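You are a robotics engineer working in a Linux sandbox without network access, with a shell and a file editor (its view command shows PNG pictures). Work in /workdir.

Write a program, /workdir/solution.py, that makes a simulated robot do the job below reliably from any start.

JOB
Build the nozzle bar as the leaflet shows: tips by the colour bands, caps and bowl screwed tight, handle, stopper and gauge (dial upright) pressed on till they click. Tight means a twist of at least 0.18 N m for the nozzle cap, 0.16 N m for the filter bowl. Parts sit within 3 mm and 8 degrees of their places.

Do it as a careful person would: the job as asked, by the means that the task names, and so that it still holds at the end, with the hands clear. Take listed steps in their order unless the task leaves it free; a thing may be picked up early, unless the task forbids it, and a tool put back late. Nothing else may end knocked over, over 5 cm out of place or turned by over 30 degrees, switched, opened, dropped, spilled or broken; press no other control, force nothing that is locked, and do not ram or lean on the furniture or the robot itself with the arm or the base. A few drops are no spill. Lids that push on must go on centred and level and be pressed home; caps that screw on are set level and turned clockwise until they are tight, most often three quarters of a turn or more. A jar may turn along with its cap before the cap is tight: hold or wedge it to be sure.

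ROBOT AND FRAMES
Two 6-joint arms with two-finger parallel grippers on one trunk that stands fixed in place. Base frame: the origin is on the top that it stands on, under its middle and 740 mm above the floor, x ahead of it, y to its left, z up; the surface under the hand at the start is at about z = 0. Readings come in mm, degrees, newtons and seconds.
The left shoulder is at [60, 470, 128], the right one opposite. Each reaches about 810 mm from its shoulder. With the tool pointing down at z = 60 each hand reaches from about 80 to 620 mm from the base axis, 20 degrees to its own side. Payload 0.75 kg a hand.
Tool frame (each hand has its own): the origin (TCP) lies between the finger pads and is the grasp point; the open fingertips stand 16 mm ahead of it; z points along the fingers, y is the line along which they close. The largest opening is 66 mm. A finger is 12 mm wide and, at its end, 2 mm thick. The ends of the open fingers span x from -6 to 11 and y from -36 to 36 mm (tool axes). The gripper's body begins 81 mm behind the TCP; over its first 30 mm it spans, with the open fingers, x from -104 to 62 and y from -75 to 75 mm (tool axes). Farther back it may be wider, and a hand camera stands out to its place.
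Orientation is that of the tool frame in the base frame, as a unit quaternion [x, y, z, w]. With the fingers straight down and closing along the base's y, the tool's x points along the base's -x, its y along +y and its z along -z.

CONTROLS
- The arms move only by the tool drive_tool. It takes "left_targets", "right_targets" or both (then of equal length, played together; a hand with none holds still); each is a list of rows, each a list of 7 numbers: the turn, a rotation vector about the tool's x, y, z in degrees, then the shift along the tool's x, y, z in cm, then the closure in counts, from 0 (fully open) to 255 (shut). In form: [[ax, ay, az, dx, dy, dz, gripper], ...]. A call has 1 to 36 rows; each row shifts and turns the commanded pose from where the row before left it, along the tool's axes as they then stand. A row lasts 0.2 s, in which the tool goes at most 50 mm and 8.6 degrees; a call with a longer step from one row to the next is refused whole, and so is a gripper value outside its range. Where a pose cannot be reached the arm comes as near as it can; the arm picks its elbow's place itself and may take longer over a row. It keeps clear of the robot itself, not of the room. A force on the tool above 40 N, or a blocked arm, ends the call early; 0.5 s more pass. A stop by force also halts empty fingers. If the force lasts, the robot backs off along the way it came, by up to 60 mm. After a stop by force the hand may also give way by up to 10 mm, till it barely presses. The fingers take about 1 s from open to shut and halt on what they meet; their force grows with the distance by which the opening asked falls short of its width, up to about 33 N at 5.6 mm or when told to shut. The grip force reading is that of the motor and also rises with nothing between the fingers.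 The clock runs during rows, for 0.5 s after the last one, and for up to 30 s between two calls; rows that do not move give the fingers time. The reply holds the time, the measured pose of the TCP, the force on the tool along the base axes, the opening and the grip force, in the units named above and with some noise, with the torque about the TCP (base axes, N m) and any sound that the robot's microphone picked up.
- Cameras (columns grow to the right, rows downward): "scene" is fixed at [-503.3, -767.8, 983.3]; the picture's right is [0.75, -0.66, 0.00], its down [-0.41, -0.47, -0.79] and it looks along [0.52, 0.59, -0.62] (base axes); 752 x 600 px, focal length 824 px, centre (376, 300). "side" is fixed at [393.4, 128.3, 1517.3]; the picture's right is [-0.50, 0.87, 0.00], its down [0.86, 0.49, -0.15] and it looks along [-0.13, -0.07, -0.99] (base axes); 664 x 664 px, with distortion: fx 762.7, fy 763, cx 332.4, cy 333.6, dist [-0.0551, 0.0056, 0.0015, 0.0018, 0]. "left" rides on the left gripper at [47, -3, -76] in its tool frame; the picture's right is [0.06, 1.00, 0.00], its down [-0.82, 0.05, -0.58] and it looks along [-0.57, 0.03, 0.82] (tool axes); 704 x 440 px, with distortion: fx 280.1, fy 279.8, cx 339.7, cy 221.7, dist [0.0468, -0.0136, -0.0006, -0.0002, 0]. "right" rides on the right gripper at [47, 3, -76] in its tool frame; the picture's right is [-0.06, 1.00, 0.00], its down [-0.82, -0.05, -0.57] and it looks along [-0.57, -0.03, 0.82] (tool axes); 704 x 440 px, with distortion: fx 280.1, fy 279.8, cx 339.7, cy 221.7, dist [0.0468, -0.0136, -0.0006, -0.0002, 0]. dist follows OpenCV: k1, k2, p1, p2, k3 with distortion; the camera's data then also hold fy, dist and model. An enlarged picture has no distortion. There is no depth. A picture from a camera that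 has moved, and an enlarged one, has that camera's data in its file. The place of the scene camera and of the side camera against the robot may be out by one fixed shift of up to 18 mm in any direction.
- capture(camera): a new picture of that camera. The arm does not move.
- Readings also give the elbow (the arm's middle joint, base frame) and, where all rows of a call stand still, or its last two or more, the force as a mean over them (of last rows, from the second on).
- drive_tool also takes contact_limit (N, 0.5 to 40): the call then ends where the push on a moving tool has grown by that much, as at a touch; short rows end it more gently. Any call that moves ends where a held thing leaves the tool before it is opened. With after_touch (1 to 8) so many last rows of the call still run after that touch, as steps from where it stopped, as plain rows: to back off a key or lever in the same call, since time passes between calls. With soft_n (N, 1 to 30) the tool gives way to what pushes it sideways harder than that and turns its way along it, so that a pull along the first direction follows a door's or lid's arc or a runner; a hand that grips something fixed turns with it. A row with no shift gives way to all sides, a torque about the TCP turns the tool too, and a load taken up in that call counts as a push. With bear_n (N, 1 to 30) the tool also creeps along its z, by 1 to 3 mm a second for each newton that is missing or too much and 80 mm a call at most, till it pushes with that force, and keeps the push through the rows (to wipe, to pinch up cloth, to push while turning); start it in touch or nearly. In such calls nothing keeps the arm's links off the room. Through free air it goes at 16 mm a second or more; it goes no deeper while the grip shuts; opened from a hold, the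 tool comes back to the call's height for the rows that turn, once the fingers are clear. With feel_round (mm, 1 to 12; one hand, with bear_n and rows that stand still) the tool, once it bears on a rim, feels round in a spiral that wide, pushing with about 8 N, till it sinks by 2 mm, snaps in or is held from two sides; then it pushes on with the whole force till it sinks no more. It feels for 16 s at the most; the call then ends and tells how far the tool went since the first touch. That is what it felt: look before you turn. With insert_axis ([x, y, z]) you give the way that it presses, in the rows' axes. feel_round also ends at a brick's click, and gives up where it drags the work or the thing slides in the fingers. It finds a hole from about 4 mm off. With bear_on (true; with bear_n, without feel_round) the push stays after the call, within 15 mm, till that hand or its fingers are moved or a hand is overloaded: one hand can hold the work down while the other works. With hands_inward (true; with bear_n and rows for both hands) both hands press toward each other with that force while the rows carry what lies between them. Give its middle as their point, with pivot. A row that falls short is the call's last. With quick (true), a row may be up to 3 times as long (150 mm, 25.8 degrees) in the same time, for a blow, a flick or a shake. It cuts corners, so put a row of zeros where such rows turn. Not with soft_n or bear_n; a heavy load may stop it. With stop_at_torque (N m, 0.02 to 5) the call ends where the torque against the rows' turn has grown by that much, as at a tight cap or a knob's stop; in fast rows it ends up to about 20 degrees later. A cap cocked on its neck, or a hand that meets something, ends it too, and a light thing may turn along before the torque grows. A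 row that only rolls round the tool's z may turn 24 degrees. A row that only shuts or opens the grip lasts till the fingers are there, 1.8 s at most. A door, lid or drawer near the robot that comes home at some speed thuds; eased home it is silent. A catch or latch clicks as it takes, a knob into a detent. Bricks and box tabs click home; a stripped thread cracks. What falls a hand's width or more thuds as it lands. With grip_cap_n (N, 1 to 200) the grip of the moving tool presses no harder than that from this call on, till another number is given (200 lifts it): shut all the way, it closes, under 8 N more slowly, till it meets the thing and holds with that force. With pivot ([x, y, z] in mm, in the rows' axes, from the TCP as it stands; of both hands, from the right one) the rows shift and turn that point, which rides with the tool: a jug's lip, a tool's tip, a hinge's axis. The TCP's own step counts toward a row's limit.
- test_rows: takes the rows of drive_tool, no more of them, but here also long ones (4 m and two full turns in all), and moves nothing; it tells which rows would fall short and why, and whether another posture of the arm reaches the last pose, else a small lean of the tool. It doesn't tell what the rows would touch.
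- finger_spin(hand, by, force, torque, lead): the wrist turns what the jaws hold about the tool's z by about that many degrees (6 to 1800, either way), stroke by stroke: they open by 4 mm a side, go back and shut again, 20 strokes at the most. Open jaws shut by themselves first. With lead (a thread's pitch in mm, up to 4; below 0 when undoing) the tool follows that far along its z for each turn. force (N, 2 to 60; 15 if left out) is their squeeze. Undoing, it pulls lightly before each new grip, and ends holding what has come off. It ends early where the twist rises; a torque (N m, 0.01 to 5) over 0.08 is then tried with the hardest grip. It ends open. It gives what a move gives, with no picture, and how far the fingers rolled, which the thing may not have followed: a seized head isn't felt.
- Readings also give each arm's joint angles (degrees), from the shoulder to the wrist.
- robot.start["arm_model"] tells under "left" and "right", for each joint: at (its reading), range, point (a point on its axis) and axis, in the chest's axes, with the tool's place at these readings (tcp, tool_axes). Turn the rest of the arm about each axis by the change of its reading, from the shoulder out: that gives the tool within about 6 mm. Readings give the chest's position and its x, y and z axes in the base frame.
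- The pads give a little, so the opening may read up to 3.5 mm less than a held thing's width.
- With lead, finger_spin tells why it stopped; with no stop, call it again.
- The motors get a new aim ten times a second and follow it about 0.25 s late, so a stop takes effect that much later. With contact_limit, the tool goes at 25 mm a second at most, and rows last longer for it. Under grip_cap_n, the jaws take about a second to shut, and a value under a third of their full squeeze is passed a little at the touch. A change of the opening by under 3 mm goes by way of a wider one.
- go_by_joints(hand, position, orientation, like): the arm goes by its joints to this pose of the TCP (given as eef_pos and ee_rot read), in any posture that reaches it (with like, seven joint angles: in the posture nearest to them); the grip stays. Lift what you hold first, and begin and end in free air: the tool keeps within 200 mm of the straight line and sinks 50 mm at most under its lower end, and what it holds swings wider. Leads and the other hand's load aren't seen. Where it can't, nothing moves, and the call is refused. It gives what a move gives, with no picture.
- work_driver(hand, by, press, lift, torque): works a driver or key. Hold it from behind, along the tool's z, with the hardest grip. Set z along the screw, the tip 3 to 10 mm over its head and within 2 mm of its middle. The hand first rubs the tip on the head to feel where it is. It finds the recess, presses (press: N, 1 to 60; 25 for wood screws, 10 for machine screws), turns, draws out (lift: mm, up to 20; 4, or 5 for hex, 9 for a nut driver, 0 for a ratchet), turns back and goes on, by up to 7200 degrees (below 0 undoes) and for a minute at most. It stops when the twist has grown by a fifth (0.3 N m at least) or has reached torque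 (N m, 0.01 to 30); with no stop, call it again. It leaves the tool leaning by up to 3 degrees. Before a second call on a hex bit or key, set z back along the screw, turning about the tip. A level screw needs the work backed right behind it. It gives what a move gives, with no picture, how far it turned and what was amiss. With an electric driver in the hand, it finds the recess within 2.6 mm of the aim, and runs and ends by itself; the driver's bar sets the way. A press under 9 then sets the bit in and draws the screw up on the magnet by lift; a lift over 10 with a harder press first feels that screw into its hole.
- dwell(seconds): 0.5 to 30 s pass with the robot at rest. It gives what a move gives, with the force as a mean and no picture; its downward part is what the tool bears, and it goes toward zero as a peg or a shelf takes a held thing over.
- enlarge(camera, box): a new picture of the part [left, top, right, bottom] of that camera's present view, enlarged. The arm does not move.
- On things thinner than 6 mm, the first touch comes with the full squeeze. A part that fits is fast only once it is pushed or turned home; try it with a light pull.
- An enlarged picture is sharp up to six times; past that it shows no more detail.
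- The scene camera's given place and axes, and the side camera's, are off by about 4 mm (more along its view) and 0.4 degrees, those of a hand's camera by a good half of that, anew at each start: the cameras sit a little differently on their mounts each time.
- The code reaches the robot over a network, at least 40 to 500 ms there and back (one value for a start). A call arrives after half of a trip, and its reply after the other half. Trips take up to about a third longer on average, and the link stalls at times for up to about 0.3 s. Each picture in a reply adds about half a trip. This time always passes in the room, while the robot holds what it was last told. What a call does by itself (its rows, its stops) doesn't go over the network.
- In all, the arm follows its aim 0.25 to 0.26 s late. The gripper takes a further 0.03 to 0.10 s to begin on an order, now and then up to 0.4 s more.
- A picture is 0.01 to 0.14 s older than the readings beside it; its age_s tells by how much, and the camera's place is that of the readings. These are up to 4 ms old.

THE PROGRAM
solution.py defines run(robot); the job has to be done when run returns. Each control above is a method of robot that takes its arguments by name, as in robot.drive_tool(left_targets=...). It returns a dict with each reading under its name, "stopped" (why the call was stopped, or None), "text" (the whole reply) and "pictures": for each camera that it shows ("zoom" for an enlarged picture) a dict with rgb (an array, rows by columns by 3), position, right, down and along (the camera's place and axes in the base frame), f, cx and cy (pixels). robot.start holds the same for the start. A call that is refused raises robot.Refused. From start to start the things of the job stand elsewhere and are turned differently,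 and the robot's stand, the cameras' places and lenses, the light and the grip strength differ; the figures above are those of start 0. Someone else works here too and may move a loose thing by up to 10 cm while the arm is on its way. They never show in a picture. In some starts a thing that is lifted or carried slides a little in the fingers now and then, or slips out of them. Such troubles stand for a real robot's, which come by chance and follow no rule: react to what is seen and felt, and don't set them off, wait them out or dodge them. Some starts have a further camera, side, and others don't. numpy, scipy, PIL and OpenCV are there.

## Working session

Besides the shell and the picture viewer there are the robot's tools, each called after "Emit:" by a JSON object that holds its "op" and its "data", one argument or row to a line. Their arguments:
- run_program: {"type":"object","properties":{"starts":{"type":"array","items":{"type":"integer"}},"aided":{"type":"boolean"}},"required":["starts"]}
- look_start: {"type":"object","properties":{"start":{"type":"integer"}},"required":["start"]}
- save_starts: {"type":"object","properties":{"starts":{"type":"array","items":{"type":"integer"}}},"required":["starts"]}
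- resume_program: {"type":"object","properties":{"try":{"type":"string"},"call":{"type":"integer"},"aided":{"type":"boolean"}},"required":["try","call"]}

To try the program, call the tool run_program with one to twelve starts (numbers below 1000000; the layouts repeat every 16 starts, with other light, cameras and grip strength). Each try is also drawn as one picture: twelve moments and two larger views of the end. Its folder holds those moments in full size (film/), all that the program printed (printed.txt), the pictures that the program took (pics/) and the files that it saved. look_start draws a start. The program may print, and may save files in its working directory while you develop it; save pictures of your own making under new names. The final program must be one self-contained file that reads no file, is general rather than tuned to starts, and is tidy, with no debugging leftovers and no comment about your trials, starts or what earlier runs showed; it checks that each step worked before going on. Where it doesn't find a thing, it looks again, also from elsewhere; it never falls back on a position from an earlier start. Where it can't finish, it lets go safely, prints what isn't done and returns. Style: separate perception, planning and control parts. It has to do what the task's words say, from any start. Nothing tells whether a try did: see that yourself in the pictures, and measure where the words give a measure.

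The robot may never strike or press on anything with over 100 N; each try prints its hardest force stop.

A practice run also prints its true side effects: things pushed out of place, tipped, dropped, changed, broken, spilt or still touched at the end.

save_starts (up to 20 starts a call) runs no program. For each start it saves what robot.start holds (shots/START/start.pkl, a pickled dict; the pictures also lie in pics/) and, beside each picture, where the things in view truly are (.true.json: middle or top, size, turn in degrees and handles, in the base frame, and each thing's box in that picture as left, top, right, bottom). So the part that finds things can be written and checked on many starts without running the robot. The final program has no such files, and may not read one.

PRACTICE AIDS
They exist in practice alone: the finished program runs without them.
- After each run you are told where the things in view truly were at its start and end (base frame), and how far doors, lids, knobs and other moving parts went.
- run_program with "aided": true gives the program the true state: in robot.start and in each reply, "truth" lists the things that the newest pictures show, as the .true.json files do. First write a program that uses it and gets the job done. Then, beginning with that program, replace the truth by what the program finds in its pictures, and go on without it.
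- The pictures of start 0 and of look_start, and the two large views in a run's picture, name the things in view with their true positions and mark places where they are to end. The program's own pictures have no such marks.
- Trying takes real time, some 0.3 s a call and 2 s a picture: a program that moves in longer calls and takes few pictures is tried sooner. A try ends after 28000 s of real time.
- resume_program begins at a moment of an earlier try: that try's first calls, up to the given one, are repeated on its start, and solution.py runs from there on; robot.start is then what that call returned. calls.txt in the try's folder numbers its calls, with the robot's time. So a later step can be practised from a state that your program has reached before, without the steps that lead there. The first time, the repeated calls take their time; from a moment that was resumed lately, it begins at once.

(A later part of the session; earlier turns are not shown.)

Emit:
{"op": "run_program", "data": {
  "starts": [117,114,125,112,116,119,121,122,127,126]
}}

```text
start 117: the program ran to its end; ended at 1323 s after 854 calls; force stops 0; side effects: none; picture: runs/034_start117/film.png
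truly, at the start (base frame, mm): strainer middle [154.0, 159.0, 16.0], turned 98.0 degrees; strainer middle [327.0, 316.0, 16.0], turned -120.0 degrees; strainer middle [186.0, -163.0, 16.0], turned 49.0 degrees; strainer middle [410.0, 10.0, 16.0], turned -6.0 degrees; blue nozzle tip middle [201.0, 180.0, 13.0], turned 101.0 degrees; blue nozzle tip middle [286.0, -148.0, 13.0], turned -12.0 degrees; yellow nozzle tip middle [203.0, 90.0, 13.0], turned -61.0 degrees; yellow nozzle tip middle [179.0, -120.0, 13.0], turned -126.0 degrees; filter screen middle [418.0, 105.0, 29.0], turned 166.0 degrees; nozzle cap middle [67.0, 254.0, 12.0], turned -31.0 degrees; nozzle cap middle [197.0, 357.0, 12.0], turned -28.0 degrees; nozzle cap middle [113.0, -183.0, 12.0], turned -66.0 degrees; nozzle cap middle [389.0, -443.0, 12.0], turned -144.0 degrees; filter bowl middle [475.0, 425.0, 30.0], turned -1.0 degrees; valve handle middle [367.0, -323.0, 8.0], turned 127.0 degrees; pressure gauge middle [245.0, 5.0, 26.0], turned -90.0 degrees
truly, at the end (base frame, mm): strainer middle [371.0, 29.0, 70.0], turned 118.0 degrees; strainer middle [370.0, 100.0, 70.0], turned -119.0 degrees; strainer middle [370.0, -109.0, 70.0], turned 52.0 degrees; strainer middle [370.0, -40.0, 70.0], turned -6.0 degrees; blue nozzle tip middle [370.0, 100.0, 92.0], turned 114.0 degrees; blue nozzle tip middle [370.0, -110.0, 92.0], turned 2.0 degrees; yellow nozzle tip middle [370.0, 29.0, 92.0], turned -63.0 degrees; yellow nozzle tip middle [370.0, -40.0, 92.0], turned 171.0 degrees; filter screen middle [371.0, 239.0, 85.0], turned 169.0 degrees; nozzle cap middle [370.0, 30.0, 80.0], turned -117.0 degrees; nozzle cap middle [370.0, 100.0, 80.0], turned -9.0 degrees; nozzle cap middle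 [370.0, -40.0, 80.0], turned -151.0 degrees; nozzle cap middle [370.0, -110.0, 80.0], turned -154.0 degrees; filter bowl middle [370.0, 240.0, 88.0], turned -29.0 degrees; valve handle middle [370.0, 165.0, 72.0], turned 89.0 degrees; pressure gauge middle [370.0, -180.0, 74.0], turned -90.0 degrees
10:25:53 real 1548 cpu 105 {'drive_tool': '645 1152s sim 1323', 'enlarge': '160 186s sim 0', 'capture': '48 60s sim 0', 'test_rows': '1 1s sim 0'} nozzle cap 4: the nozzle cap isn't where it was | nozzle cap 4: the nozzle cap isn't where it was | The nozzle bar is built.

start 114: the program ran to its end; ended at 2223 s after 1098 calls; force stops 0; side effects: none; picture: runs/034_start114/film.png
truly, at the start (base frame, mm): strainer middle [127.0, 296.0, 16.0], turned -30.0 degrees; strainer middle [513.0, 374.0, 16.0], turned 2.0 degrees; strainer middle [214.0, 88.0, 16.0], turned 142.0 degrees; strainer middle [357.0, -131.0, 16.0], turned -150.0 degrees; blue nozzle tip middle [357.0, 135.0, 13.0], turned 48.0 degrees; blue nozzle tip middle [208.0, -208.0, 13.0], turned -91.0 degrees; yellow nozzle tip middle [251.0, 44.0, 13.0], turned -132.0 degrees; yellow nozzle tip middle [217.0, -142.0, 13.0], turned -96.0 degrees; filter screen middle [350.0, -1.0, 29.0], turned -43.0 degrees; nozzle cap middle [189.0, 255.0, 12.0], turned -101.0 degrees; nozzle cap middle [328.0, 399.0, 12.0], turned 133.0 degrees; nozzle cap middle [217.0, -258.0, 12.0], turned 2.0 degrees; nozzle cap middle [140.0, -325.0, 12.0], turned -43.0 degrees; filter bowl middle [374.0, 294.0, 30.0], turned 72.0 degrees; valve handle middle [504.0, -331.0, 8.0], turned -148.0 degrees; pressure gauge middle [295.0, -45.0, 26.0], turned -90.0 degrees
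truly, at the end (base frame, mm): strainer middle [420.0, -19.0, 70.0], turned -24.0 degrees; strainer middle [420.0, 49.0, 70.0], turned 26.0 degrees; strainer middle [420.0, -90.0, 70.0], turned 67.0 degrees; strainer middle [420.0, -159.0, 70.0], turned -14.0 degrees; blue nozzle tip middle [420.0, 49.0, 92.0], turned 96.0 degrees; blue nozzle tip middle [419.0, -159.0, 93.0], turned -111.0 degrees; yellow nozzle tip middle [420.0, -19.0, 92.0], turned -104.0 degrees; yellow nozzle tip middle [420.0, -90.0, 92.0], turned -133.0 degrees; filter screen middle [419.0, 190.0, 85.0], turned -7.0 degrees; nozzle cap middle [174.0, 110.0, 15.0], turned 90.0 degrees; nozzle cap middle [420.0, 50.0, 80.0], turned 111.0 degrees; nozzle cap middle [420.0, -20.0, 80.0], turned -122.0 degrees; nozzle cap middle [420.0, -90.0, 80.0], turned -117.0 degrees; filter bowl middle [420.0, 190.0, 88.0], turned 64.0 degrees; valve handle middle [420.0, 115.0, 72.0], turned -91.0 degrees; pressure gauge middle [420.0, -230.0, 74.0], turned -90.0 degrees
10:27:06 real 2340 cpu 432 {'drive_tool': '813 1493s sim 2223', 'enlarge': '186 214s sim 0', 'capture': '97 115s sim 0', 'test_rows': '2 1s sim 0'} was | nozzle cap 4: no clear way for the arm | nozzle cap 4: no clear way for the arm | nozzle cap 4: no clear way for the arm | nozzle cap 4: no clear way for the arm | nozzle cap 4: no clear way for the arm | nozzle cap 4: no clear way for the arm | nozzle cap 4: no clear way for the arm | nozzle cap 4: no clear way for the arm | nozzle cap 4: no clear way for the arm | nozzle cap 4: no clear way for the arm | nozzle cap 4: no clear way for the arm | nozzle cap 4: no clear way for the arm | nozzle cap 4: no clear way for the arm | nozzle cap 4: no clear way for the arm | nozzle cap 4: no clear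 way for the arm | nozzle cap 4: no clear way for the arm | nozzle cap 4: no clear way for the arm | nozzle cap 4: no clear way for the arm | nozzle cap 4: no clear way for the arm | nozzle cap 4: no clear way for the arm | valve handle: the valve handle isn't where it was | Not done: nozzle cap 4

start 125: the program ran to its end; ended at 1744 s after 1006 calls; force stops 0; side effects: none; picture: runs/034_start125/film.png
truly, at the start (base frame, mm): strainer middle [267.0, 151.0, 16.0], turned 179.0 degrees; strainer middle [215.0, 405.0, 16.0], turned 87.0 degrees; strainer middle [140.0, -360.0, 16.0], turned 146.0 degrees; strainer middle [294.0, 88.0, 16.0], turned 146.0 degrees; blue nozzle tip middle [231.0, 226.0, 13.0], turned 165.0 degrees; blue nozzle tip middle [133.0, -137.0, 13.0], turned -107.0 degrees; yellow nozzle tip middle [138.0, 162.0, 8.0], turned -41.0 degrees; yellow nozzle tip middle [245.0, -33.0, 13.0], turned -55.0 degrees; filter screen middle [379.0, 421.0, 29.0], turned 25.0 degrees; nozzle cap middle [186.0, 335.0, 12.0], turned -122.0 degrees; nozzle cap middle [383.0, 303.0, 12.0], turned -93.0 degrees; nozzle cap middle [187.0, -256.0, 12.0], turned 88.0 degrees; nozzle cap middle [54.0, -262.0, 12.0], turned -87.0 degrees; filter bowl middle [507.0, 320.0, 30.0], turned -101.0 degrees; valve handle middle [299.0, -376.0, 8.0], turned 15.0 degrees; pressure gauge middle [125.0, 75.0, 20.0], turned -156.0 degrees
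truly, at the end (base frame, mm): strainer middle [320.0, 80.0, 70.0], turned -167.0 degrees; strainer middle [320.0, 149.0, 70.0], turned 119.0 degrees; strainer middle [319.0, -60.0, 70.0], turned 89.0 degrees; strainer middle [320.0, 10.0, 70.0], turned 147.0 degrees; blue nozzle tip middle [320.0, 149.0, 92.0], turned 170.0 degrees; blue nozzle tip middle [319.0, -60.0, 92.0], turned -173.0 degrees; yellow nozzle tip middle [320.0, 79.0, 92.0], turned -29.0 degrees; yellow nozzle tip middle [320.0, 9.0, 92.0], turned -47.0 degrees; filter screen middle [320.0, 291.0, 85.0], turned 30.0 degrees; nozzle cap middle [320.0, 80.0, 80.0], turned -146.0 degrees; nozzle cap middle [320.0, 150.0, 80.0], turned -162.0 degrees; nozzle cap middle [320.0, -60.0, 80.0], turned 10.0 degrees; nozzle cap middle [320.0, 10.0, 80.0], turned 168.0 degrees; filter bowl middle [320.0, 290.0, 88.0], turned -111.0 degrees; valve handle middle [320.0, 215.0, 72.0], turned 90.0 degrees; pressure gauge middle [320.0, -130.0, 74.0], turned -90.0 degrees
10:26:36 real 1901 cpu 160 {'drive_tool': '760 1367s sim 1744', 'enlarge': '179 221s sim 0', 'capture': '57 74s sim 0', 'test_rows': '10 20s sim 0'} strainer 3: the fingers haven't got the strainer as they should | stopper: the stopper isn't where it was | stopper: the fingers haven't got the stopper as they should | The nozzle bar is built.

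start 112: the program ran to its end; ended at 1551 s after 891 calls; force stops 0; side effects: none; picture: runs/034_start112/film.png
truly, at the start (base frame, mm): strainer middle [107.0, 161.0, 16.0], turned 35.0 degrees; strainer middle [453.0, 75.0, 16.0], turned 58.0 degrees; strainer middle [138.0, 17.0, 16.0], turned 44.0 degrees; strainer middle [268.0, -390.0, 16.0], turned 162.0 degrees; blue nozzle tip middle [310.0, 233.0, 13.0], turned 104.0 degrees; blue nozzle tip middle [298.0, -90.0, 13.0], turned -14.0 degrees; yellow nozzle tip middle [318.0, 185.0, 13.0], turned 144.0 degrees; yellow nozzle tip middle [185.0, 16.0, 13.0], turned -104.0 degrees; filter screen middle [446.0, 262.0, 29.0], turned -154.0 degrees; nozzle cap middle [219.0, 457.0, 12.0], turned -47.0 degrees; nozzle cap middle [313.0, 363.0, 12.0], turned -160.0 degrees; nozzle cap middle [297.0, -269.0, 12.0], turned 55.0 degrees; nozzle cap middle [147.0, -261.0, 12.0], turned -154.0 degrees; filter bowl middle [405.0, 519.0, 30.0], turned -80.0 degrees; valve handle middle [415.0, -152.0, 8.0], turned 41.0 degrees; pressure gauge middle [323.0, 50.0, 20.0], turned -85.0 degrees
truly, at the end (base frame, mm): strainer middle [370.0, 199.0, 70.0], turned -80.0 degrees; strainer middle [371.0, 130.0, 70.0], turned 38.0 degrees; strainer middle [369.0, 60.0, 70.0], turned 90.0 degrees; strainer middle [370.0, -9.0, 70.0], turned 151.0 degrees; blue nozzle tip middle [370.0, 199.0, 92.0], turned 135.0 degrees; blue nozzle tip middle [370.0, -9.0, 92.0], turned 156.0 degrees; yellow nozzle tip middle [371.0, 130.0, 92.0], turned 132.0 degrees; yellow nozzle tip middle [370.0, 60.0, 92.0], turned -84.0 degrees; filter screen middle [369.0, 340.0, 85.0], turned -148.0 degrees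; nozzle cap middle [370.0, 130.0, 80.0], turned -76.0 degrees; nozzle cap middle [370.0, 200.0, 80.0], turned -178.0 degrees; nozzle cap middle [370.0, -10.0, 80.0], turned -33.0 degrees; nozzle cap middle [370.0, 60.0, 80.0], turned -177.0 degrees; filter bowl middle [370.0, 340.0, 88.0], turned -110.0 degrees; valve handle middle [370.0, 265.0, 72.0], turned 89.0 degrees; pressure gauge middle [370.0, -80.0, 74.0], turned -90.0 degrees
10:25:53 real 1832 cpu 184 {'drive_tool': '658 1304s sim 1550', 'enlarge': '170 193s sim 0', 'capture': '59 83s sim 0', 'test_rows': '4 3s sim 0'} strainer 1: the strainer has moved | blue tip 4: stopped in row 15 (right hand): the held thing left the tool; the commanded pose is now the measured one | The nozzle bar is built.

start 116: the program ran to its end; ended at 1569 s after 995 calls; force stops 0; side effects: none; picture: runs/034_start116/film.png
truly, at the start (base frame, mm): strainer middle [474.0, 166.0, 16.0], turned -166.0 degrees; strainer middle [614.0, 296.0, 16.0], turned 82.0 degrees; strainer middle [261.0, -349.0, 16.0], turned 150.0 degrees; strainer middle [478.0, -76.0, 16.0], turned -13.0 degrees; blue nozzle tip middle [359.0, 208.0, 13.0], turned 39.0 degrees; blue nozzle tip middle [260.0, -119.0, 13.0], turned -90.0 degrees; yellow nozzle tip middle [295.0, 155.0, 25.0], turned -90.0 degrees; yellow nozzle tip middle [342.0, -56.0, 13.0], turned -120.0 degrees; filter screen middle [493.0, -1.0, 29.0], turned 146.0 degrees; nozzle cap middle [122.0, 343.0, 12.0], turned 128.0 degrees; nozzle cap middle [273.0, 413.0, 12.0], turned -21.0 degrees; nozzle cap middle [271.0, -246.0, 12.0], turned -83.0 degrees; nozzle cap middle [369.0, -334.0, 12.0], turned -173.0 degrees; filter bowl middle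 [498.0, 403.0, 30.0], turned -94.0 degrees; valve handle middle [456.0, -292.0, 8.0], turned 96.0 degrees; pressure gauge middle [181.0, 46.0, 20.0], turned -27.0 degrees
truly, at the end (base frame, mm): strainer middle [420.0, 80.0, 70.0], turned 178.0 degrees; strainer middle [420.0, 150.0, 70.0], turned 85.0 degrees; strainer middle [419.0, -60.0, 70.0], turned 137.0 degrees; strainer middle [420.0, 10.0, 70.0], turned 14.0 degrees; blue nozzle tip middle [420.0, 149.0, 92.0], turned 73.0 degrees; blue nozzle tip middle [419.0, -60.0, 92.0], turned -86.0 degrees; yellow nozzle tip middle [420.0, 79.0, 92.0], turned -84.0 degrees; yellow nozzle tip middle [419.0, 10.0, 92.0], turned -132.0 degrees; filter screen middle [420.0, 289.0, 85.0], turned 170.0 degrees; nozzle cap middle [420.0, 80.0, 80.0], turned 175.0 degrees; nozzle cap middle [420.0, 150.0, 80.0], turned -33.0 degrees; nozzle cap middle [420.0, 10.0, 80.0], turned -116.0 degrees; nozzle cap middle [420.0, -60.0, 80.0], turned 136.0 degrees; filter bowl middle [420.0, 290.0, 88.0], turned -129.0 degrees; valve handle middle [420.0, 215.0, 72.0], turned 90.0 degrees; pressure gauge middle [420.0, -130.0, 74.0], turned -90.0 degrees
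10:26:30 real 1750 cpu 105 {'drive_tool': '758 1299s sim 1569', 'enlarge': '178 210s sim 0', 'capture': '58 82s sim 0', 'test_rows': '1 1s sim 0'} The nozzle bar is built.

start 119: the program ran to its end; ended at 1807 s after 1054 calls; force stops 0; side effects: none; picture: runs/034_start119/film.png
truly, at the start (base frame, mm): strainer middle [162.0, 319.0, 16.0], turned 11.0 degrees; strainer middle [307.0, 129.0, 16.0], turned -140.0 degrees; strainer middle [325.0, 65.0, 16.0], turned 140.0 degrees; strainer middle [434.0, 220.0, 16.0], turned -175.0 degrees; blue nozzle tip middle [165.0, 253.0, 13.0], turned 67.0 degrees; blue nozzle tip middle [245.0, -35.0, 25.0], turned -90.0 degrees; yellow nozzle tip middle [152.0, 208.0, 13.0], turned -180.0 degrees; yellow nozzle tip middle [165.0, -6.0, 13.0], turned -65.0 degrees; filter screen middle [205.0, 448.0, 29.0], turned 65.0 degrees; nozzle cap middle [290.0, 434.0, 12.0], turned -172.0 degrees; nozzle cap middle [386.0, 531.0, 12.0], turned 127.0 degrees; nozzle cap middle [176.0, -202.0, 12.0], turned -46.0 degrees; nozzle cap middle [318.0, -348.0, 12.0], turned 133.0 degrees; filter bowl middle [318.0, 361.0, 30.0], turned 30.0 degrees; valve handle middle [454.0, -287.0, 8.0], turned 167.0 degrees; pressure gauge middle [132.0, 125.0, 20.0], turned 88.0 degrees
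truly, at the end (base frame, mm): strainer middle [369.0, -9.0, 70.0], turned -161.0 degrees; strainer middle [370.0, 130.0, 70.0], turned -117.0 degrees; strainer middle [370.0, 59.0, 70.0], turned 149.0 degrees; strainer middle [370.0, 200.0, 70.0], turned -144.0 degrees; blue nozzle tip middle [370.0, 200.0, 92.0], turned 134.0 degrees; blue nozzle tip middle [369.0, -10.0, 92.0], turned -130.0 degrees; yellow nozzle tip middle [370.0, 130.0, 92.0], turned -161.0 degrees; yellow nozzle tip middle [370.0, 59.0, 92.0], turned -69.0 degrees; filter screen middle [369.0, 340.0, 85.0], turned 67.0 degrees; nozzle cap middle [370.0, 130.0, 80.0], turned 82.0 degrees; nozzle cap middle [370.0, 200.0, 80.0], turned 89.0 degrees; nozzle cap middle [370.0, 60.0, 80.0], turned -121.0 degrees; nozzle cap middle [370.0, -10.0, 80.0], turned 119.0 degrees; filter bowl middle [370.0, 340.0, 88.0], turned 31.0 degrees; valve handle middle [370.0, 265.0, 72.0], turned -91.0 degrees; pressure gauge middle [370.0, -80.0, 74.0], turned -90.0 degrees
10:25:53 real 2199 cpu 413 {'drive_tool': '782 1309s sim 1807', 'enlarge': '186 200s sim 0', 'capture': '73 89s sim 0', 'test_rows': '13 88s sim 0'} strainer 2: stopped in row 8 (left hand): the held thing left the tool; the commanded pose is now the measured one | yellow tip 3: the yellow tip isn't where it was | nozzle cap 3: the nozzle cap isn't where it was | The nozzle bar is built.

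start 121: the program ran to its end; ended at 1449 s after 930 calls; force stops 0; side effects: none; picture: runs/034_start121/film.png
truly, at the start (base frame, mm): strainer middle [308.0, 232.0, 16.0], turned 56.0 degrees; strainer middle [249.0, 422.0, 16.0], turned -112.0 degrees; strainer middle [123.0, -13.0, 16.0], turned 161.0 degrees; strainer middle [172.0, 11.0, 16.0], turned -101.0 degrees; blue nozzle tip middle [192.0, 234.0, 13.0], turned 73.0 degrees; blue nozzle tip middle [311.0, -57.0, 13.0], turned -25.0 degrees; yellow nozzle tip middle [245.0, 205.0, 25.0], turned -90.0 degrees; yellow nozzle tip middle [280.0, -8.0, 13.0], turned -123.0 degrees; filter screen middle [204.0, 510.0, 29.0], turned -174.0 degrees; nozzle cap middle [135.0, 344.0, 12.0], turned 21.0 degrees; nozzle cap middle [195.0, 429.0, 12.0], turned -12.0 degrees; nozzle cap middle [294.0, -227.0, 12.0], turned -50.0 degrees; nozzle cap middle [174.0, -198.0, 12.0], turned 82.0 degrees; filter bowl middle [460.0, 456.0, 30.0], turned -69.0 degrees; valve handle middle [431.0, -249.0, 8.0], turned 149.0 degrees; pressure gauge middle [205.0, 104.0, 15.0], turned -132.0 degrees
truly, at the end (base frame, mm): strainer middle [370.0, 200.0, 70.0], turned 132.0 degrees; strainer middle [370.0, -10.0, 70.0], turned -110.0 degrees; strainer middle [370.0, 60.0, 70.0], turned -122.0 degrees; strainer middle [371.0, 130.0, 70.0], turned -60.0 degrees; blue nozzle tip middle [370.0, 200.0, 92.0], turned 58.0 degrees; blue nozzle tip middle [370.0, -10.0, 92.0], turned -89.0 degrees; yellow nozzle tip middle [371.0, 130.0, 92.0], turned -85.0 degrees; yellow nozzle tip middle [370.0, 61.0, 92.0], turned -113.0 degrees; filter screen middle [370.0, 339.0, 85.0], turned 166.0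 degrees; nozzle cap middle [370.0, 130.0, 80.0], turned 59.0 degrees; nozzle cap middle [370.0, 200.0, 80.0], turned -80.0 degrees; nozzle cap middle [370.0, -10.0, 80.0], turned -162.0 degrees; nozzle cap middle [370.0, 60.0, 80.0], turned 61.0 degrees; filter bowl middle [370.0, 340.0, 88.0], turned -89.0 degrees; valve handle middle [370.0, 265.0, 72.0], turned -90.0 degrees; pressure gauge middle [370.0, -80.0, 74.0], turned -90.0 degrees
10:25:53 real 1701 cpu 113 {'drive_tool': '702 1269s sim 1449', 'enlarge': '166 192s sim 0', 'capture': '58 78s sim 0', 'test_rows': '4 3s sim 0'} strainer 1: stopped in row 12 (left hand): the held thing left the tool; the commanded pose is now the measured one | stopper: the fingers haven't got the stopper as they should | The nozzle bar is built.

start 122: the program ran to its end; ended at 1497 s after 1004 calls; force stops 0; side effects: none; picture: runs/034_start122/film.png
truly, at the start (base frame, mm): strainer middle [379.0, 235.0, 16.0], turned 56.0 degrees; strainer middle [349.0, 297.0, 16.0], turned 100.0 degrees; strainer middle [194.0, -27.0, 16.0], turned 84.0 degrees; strainer middle [205.0, 107.0, 16.0], turned -120.0 degrees; blue nozzle tip middle [238.0, 241.0, 13.0], turned -111.0 degrees; blue nozzle tip middle [363.0, -60.0, 13.0], turned -56.0 degrees; yellow nozzle tip middle [361.0, 194.0, 13.0], turned 81.0 degrees; yellow nozzle tip middle [327.0, -9.0, 13.0], turned 109.0 degrees; filter screen middle [445.0, 400.0, 29.0], turned -146.0 degrees; nozzle cap middle [273.0, 399.0, 12.0], turned 6.0 degrees; nozzle cap middle [387.0, 465.0, 12.0], turned 57.0 degrees; nozzle cap middle [210.0, -219.0, 12.0], turned -21.0 degrees; nozzle cap middle [340.0, -321.0, 12.0], turned 165.0 degrees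; filter bowl middle [453.0, 548.0, 30.0], turned -122.0 degrees; valve handle middle [382.0, -393.0, 8.0], turned -150.0 degrees; pressure gauge middle [460.0, 100.0, 20.0], turned 35.0 degrees
truly, at the end (base frame, mm): strainer middle [420.0, 130.0, 70.0], turned 66.0 degrees; strainer middle [420.0, 200.0, 70.0], turned 89.0 degrees; strainer middle [420.0, -10.0, 70.0], turned 63.0 degrees; strainer middle [419.0, 60.0, 70.0], turned -112.0 degrees; blue nozzle tip middle [421.0, 200.0, 92.0], turned -84.0 degrees; blue nozzle tip middle [420.0, -10.0, 92.0], turned -59.0 degrees; yellow nozzle tip middle [419.0, 130.0, 92.0], turned 92.0 degrees; yellow nozzle tip middle [419.0, 60.0, 92.0], turned 102.0 degrees; filter screen middle [419.0, 339.0, 85.0], turned -170.0 degrees; nozzle cap middle [420.0, 130.0, 80.0], turned -78.0 degrees; nozzle cap middle [420.0, 200.0, 80.0], turned 22.0 degrees; nozzle cap middle [420.0, 60.0, 80.0], turned -98.0 degrees; nozzle cap middle [420.0, -10.0, 80.0], turned 158.0 degrees; filter bowl middle [420.0, 340.0, 88.0], turned -153.0 degrees; valve handle middle [420.0, 265.0, 72.0], turned -90.0 degrees; pressure gauge middle [420.0, -80.0, 74.0], turned -90.0 degrees
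10:26:35 real 1691 cpu 115 {'drive_tool': '770 1253s sim 1496', 'enlarge': '177 198s sim 0', 'capture': '57 71s sim 0'} The nozzle bar is built.

start 127: the program ran to its end; ended at 1745 s after 1039 calls; force stops 0; side effects: none; picture: runs/034_start127/film.png
truly, at the start (base frame, mm): strainer middle [327.0, 101.0, 16.0], turned -167.0 degrees; strainer middle [424.0, 158.0, 16.0], turned -12.0 degrees; strainer middle [455.0, -141.0, 16.0], turned 83.0 degrees; strainer middle [518.0, -272.0, 16.0], turned 58.0 degrees; blue nozzle tip middle [299.0, 142.0, 13.0], turned 94.0 degrees; blue nozzle tip middle [318.0, -151.0, 13.0], turned 129.0 degrees; yellow nozzle tip middle [165.0, 115.0, 13.0], turned 64.0 degrees; yellow nozzle tip middle [295.0, -82.0, 13.0], turned 93.0 degrees; filter screen middle [266.0, 505.0, 29.0], turned -156.0 degrees; nozzle cap middle [148.0, 245.0, 12.0], turned 62.0 degrees; nozzle cap middle [75.0, 231.0, 12.0], turned 135.0 degrees; nozzle cap middle [129.0, -206.0, 12.0], turned -113.0 degrees; nozzle cap middle [24.0, -288.0, 12.0], turned 39.0 degrees; filter bowl middle [416.0, 357.0, 30.0], turned 49.0 degrees; valve handle middle [354.0, -421.0, 8.0], turned -73.0 degrees; pressure gauge middle [114.0, -7.0, 20.0], turned 73.0 degrees
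truly, at the end (base frame, mm): strainer middle [371.0, 30.0, 70.0], turned -1.0 degrees; strainer middle [370.0, 100.0, 70.0], turned 10.0 degrees; strainer middle [369.0, -41.0, 70.0], turned 57.0 degrees; strainer middle [370.0, -110.0, 70.0], turned 83.0 degrees; blue nozzle tip middle [371.0, 100.0, 92.0], turned 125.0 degrees; blue nozzle tip middle [370.0, -110.0, 92.0], turned 125.0 degrees; yellow nozzle tip middle [371.0, 30.0, 92.0], turned 79.0 degrees; yellow nozzle tip middle [370.0, -40.0, 92.0], turned 56.0 degrees; filter screen middle [370.0, 239.0, 85.0], turned 172.0 degrees; nozzle cap middle [370.0, 100.0, 80.0], turned 77.0 degrees; nozzle cap middle [370.0, 30.0, 80.0], turned 62.0 degrees; nozzle cap middle [370.0, -40.0, 80.0], turned 101.0 degrees; nozzle cap middle [370.0, -110.0, 80.0], turned -107.0 degrees; filter bowl middle [370.0, 240.0, 88.0], turned 6.0 degrees; valve handle middle [370.0, 165.0, 72.0], turned -90.0 degrees; pressure gauge middle [370.0, -180.0, 74.0], turned -90.0 degrees
10:27:10 real 1872 cpu 129 {'drive_tool': '784 1396s sim 1745', 'enlarge': '169 188s sim 0', 'capture': '84 109s sim 0', 'test_rows': '2 2s sim 0'} strainer 2: the strainer isn't where it was | nozzle cap 1: the nozzle cap isn't where it was | The nozzle bar is built.

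start 126: the program ran to its end; ended at 1858 s after 923 calls; force stops 0; side effects: none; picture: runs/034_start126/film.png
truly, at the start (base frame, mm): strainer middle [236.0, 384.0, 16.0], turned 110.0 degrees; strainer middle [322.0, 266.0, 16.0], turned -68.0 degrees; strainer middle [135.0, -372.0, 16.0], turned -59.0 degrees; strainer middle [338.0, -137.0, 16.0], turned -45.0 degrees; blue nozzle tip middle [50.0, 149.0, 13.0], turned 178.0 degrees; blue nozzle tip middle [68.0, -156.0, 13.0], turned 88.0 degrees; yellow nozzle tip middle [107.0, 116.0, 13.0], turned 51.0 degrees; yellow nozzle tip middle [70.0, -94.0, 13.0], turned -128.0 degrees; filter screen middle [6.0, 192.0, 29.0], turned 139.0 degrees; nozzle cap middle [158.0, 289.0, 12.0], turned 53.0 degrees; nozzle cap middle [92.0, 333.0, 12.0], turned -76.0 degrees; nozzle cap middle [-14.0, -263.0, 12.0], turned 168.0 degrees; nozzle cap middle [138.0, -309.0, 12.0], turned -27.0 degrees; filter bowl middle [374.0, 398.0, 30.0], turned 87.0 degrees; valve handle middle [209.0, -309.0, 8.0], turned 126.0 degrees; pressure gauge middle [218.0, -73.0, 15.0], turned 77.0 degrees
truly, at the end (base frame, mm): strainer middle [270.0, 100.0, 70.0], turned 109.0 degrees; strainer middle [270.0, 30.0, 70.0], turned -96.0 degrees; strainer middle [270.0, -110.0, 70.0], turned -160.0 degrees; strainer middle [270.0, -40.0, 70.0], turned -91.0 degrees; blue nozzle tip middle [270.0, 99.0, 92.0], turned -109.0 degrees; blue nozzle tip middle [269.0, -110.0, 92.0], turned 58.0 degrees; yellow nozzle tip middle [270.0, 29.0, 92.0], turned 53.0 degrees; yellow nozzle tip middle [269.0, -40.0, 92.0], turned 146.0 degrees; filter screen middle [269.0, 240.0, 85.0], turned -123.0 degrees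; nozzle cap middle [270.0, 100.0, 80.0], turned 97.0 degrees; nozzle cap middle [270.0, 30.0, 80.0], turned -56.0 degrees; nozzle cap middle [270.0, -40.0, 80.0], turned 45.0 degrees; nozzle cap middle [270.0, -110.0, 80.0], turned -105.0 degrees; filter bowl middle [270.0, 240.0, 88.0], turned 53.0 degrees; valve handle middle [270.0, 165.0, 72.0], turned -89.0 degrees; pressure gauge middle [270.0, -180.0, 74.0], turned -90.0 degrees
10:26:37 real 1908 cpu 103 {'drive_tool': '697 1441s sim 1858', 'enlarge': '170 244s sim 0', 'capture': '52 75s sim 0', 'test_rows': '4 4s sim 0'} strainer 4: the strainer doesn't go in | The nozzle bar is built.
```

```bash
cd /workdir/dev; grep -v '^\[' ../runs/034_start114/log.txt | uniq -c; grep -n 'ADVANCE nozzle cap' ../runs/034_start114/log.txt | head -20; cat tr.py | head -20
```

```text
      1 strainer 4: the strainer isn't where it was
      1 strainer 4: the strainer can't be gripped where it lay
      1 nozzle cap 2: stopped in row 8 (left hand): the held thing left the tool; the commanded pose is now the measured one
      2 nozzle cap 2: the nozzle cap isn't where it was
     20 nozzle cap 4: no clear way for the arm
      1 valve handle: the valve handle isn't where it was
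      1 Not done: nozzle cap 4
744:[385 751] ==== ADVANCE nozzle cap 1 try 1
858:[445 829] ==== ADVANCE nozzle cap 1 try 2
895:[491 917] ==== ADVANCE nozzle cap 2 try 1
931:[506 943] ==== ADVANCE nozzle cap 2 try 2
945:[515 973] ==== ADVANCE nozzle cap 2 try 3
959:[524 999] ==== ADVANCE nozzle cap 2 try 4
1071:[577 1080] ==== ADVANCE nozzle cap 2 try 5
1117:[624 1176] ==== ADVANCE nozzle cap 3 try 1
1218:[670 1238] ==== ADVANCE nozzle cap 3 try 2
1255:[714 1327] ==== ADVANCE nozzle cap 4 try 1
1302:[743 1464] ==== ADVANCE nozzle cap 4 try 2
1322:[753 1496] ==== ADVANCE nozzle cap 4 try 3
1343:[763 1526] ==== ADVANCE nozzle cap 4 try 4
1364:[773 1556] ==== ADVANCE nozzle cap 4 try 5
1385:[783 1586] ==== ADVANCE nozzle cap 4 try 6
1406:[793 1615] ==== ADVANCE nozzle cap 4 try 7
1427:[803 1645] ==== ADVANCE nozzle cap 4 try 8
1441:[806 1656] ==== ADVANCE nozzle cap 4 try 9
1455:[809 1666] ==== ADVANCE nozzle cap 4 try 10
1469:[812 1678] ==== ADVANCE nozzle cap 4 try 11
import sys,glob,re
# tr.py run 'step name' first last : the log of some tries of a step, abridged
run=glob.glob(f'/workdir/runs/{sys.argv[1]}*')[0]; L=open(run+'/log.txt').read().splitlines()
i=[k for k,l in enumerate(L) if 'ADVANCE' in l]+[len(L)]
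mine=[n for n,k in enumerate(i[:-1]) if sys.argv[2] in L[k]]
for n in mine[int(sys.argv[3])-1:int(sys.argv[4])]:
  for l in L[i[n]:i[n+1]]:
    l=re.sub(r' +',' ',l.strip()).replace('[ ','[').replace(' ]',']').replace('nozzle ','').replace('filter ','').replace('pressure ','').replace('valve ','')
    if re.search(r'\] (approach|=> approach|pick|close_in|release$|inspect|insert|=> look_at|calibrate|=> insert True)',l) or 'new [] lost []' in l or 'calibrated_picture' in l or re.search(r'fit \d+_see_load',l) and '-a' not in sys.argv or re.search(r'move \w+ \[290',l): continue
    print(re.sub(r'^\[(\d+) \d+\]',r'\1',l)[:170])
```

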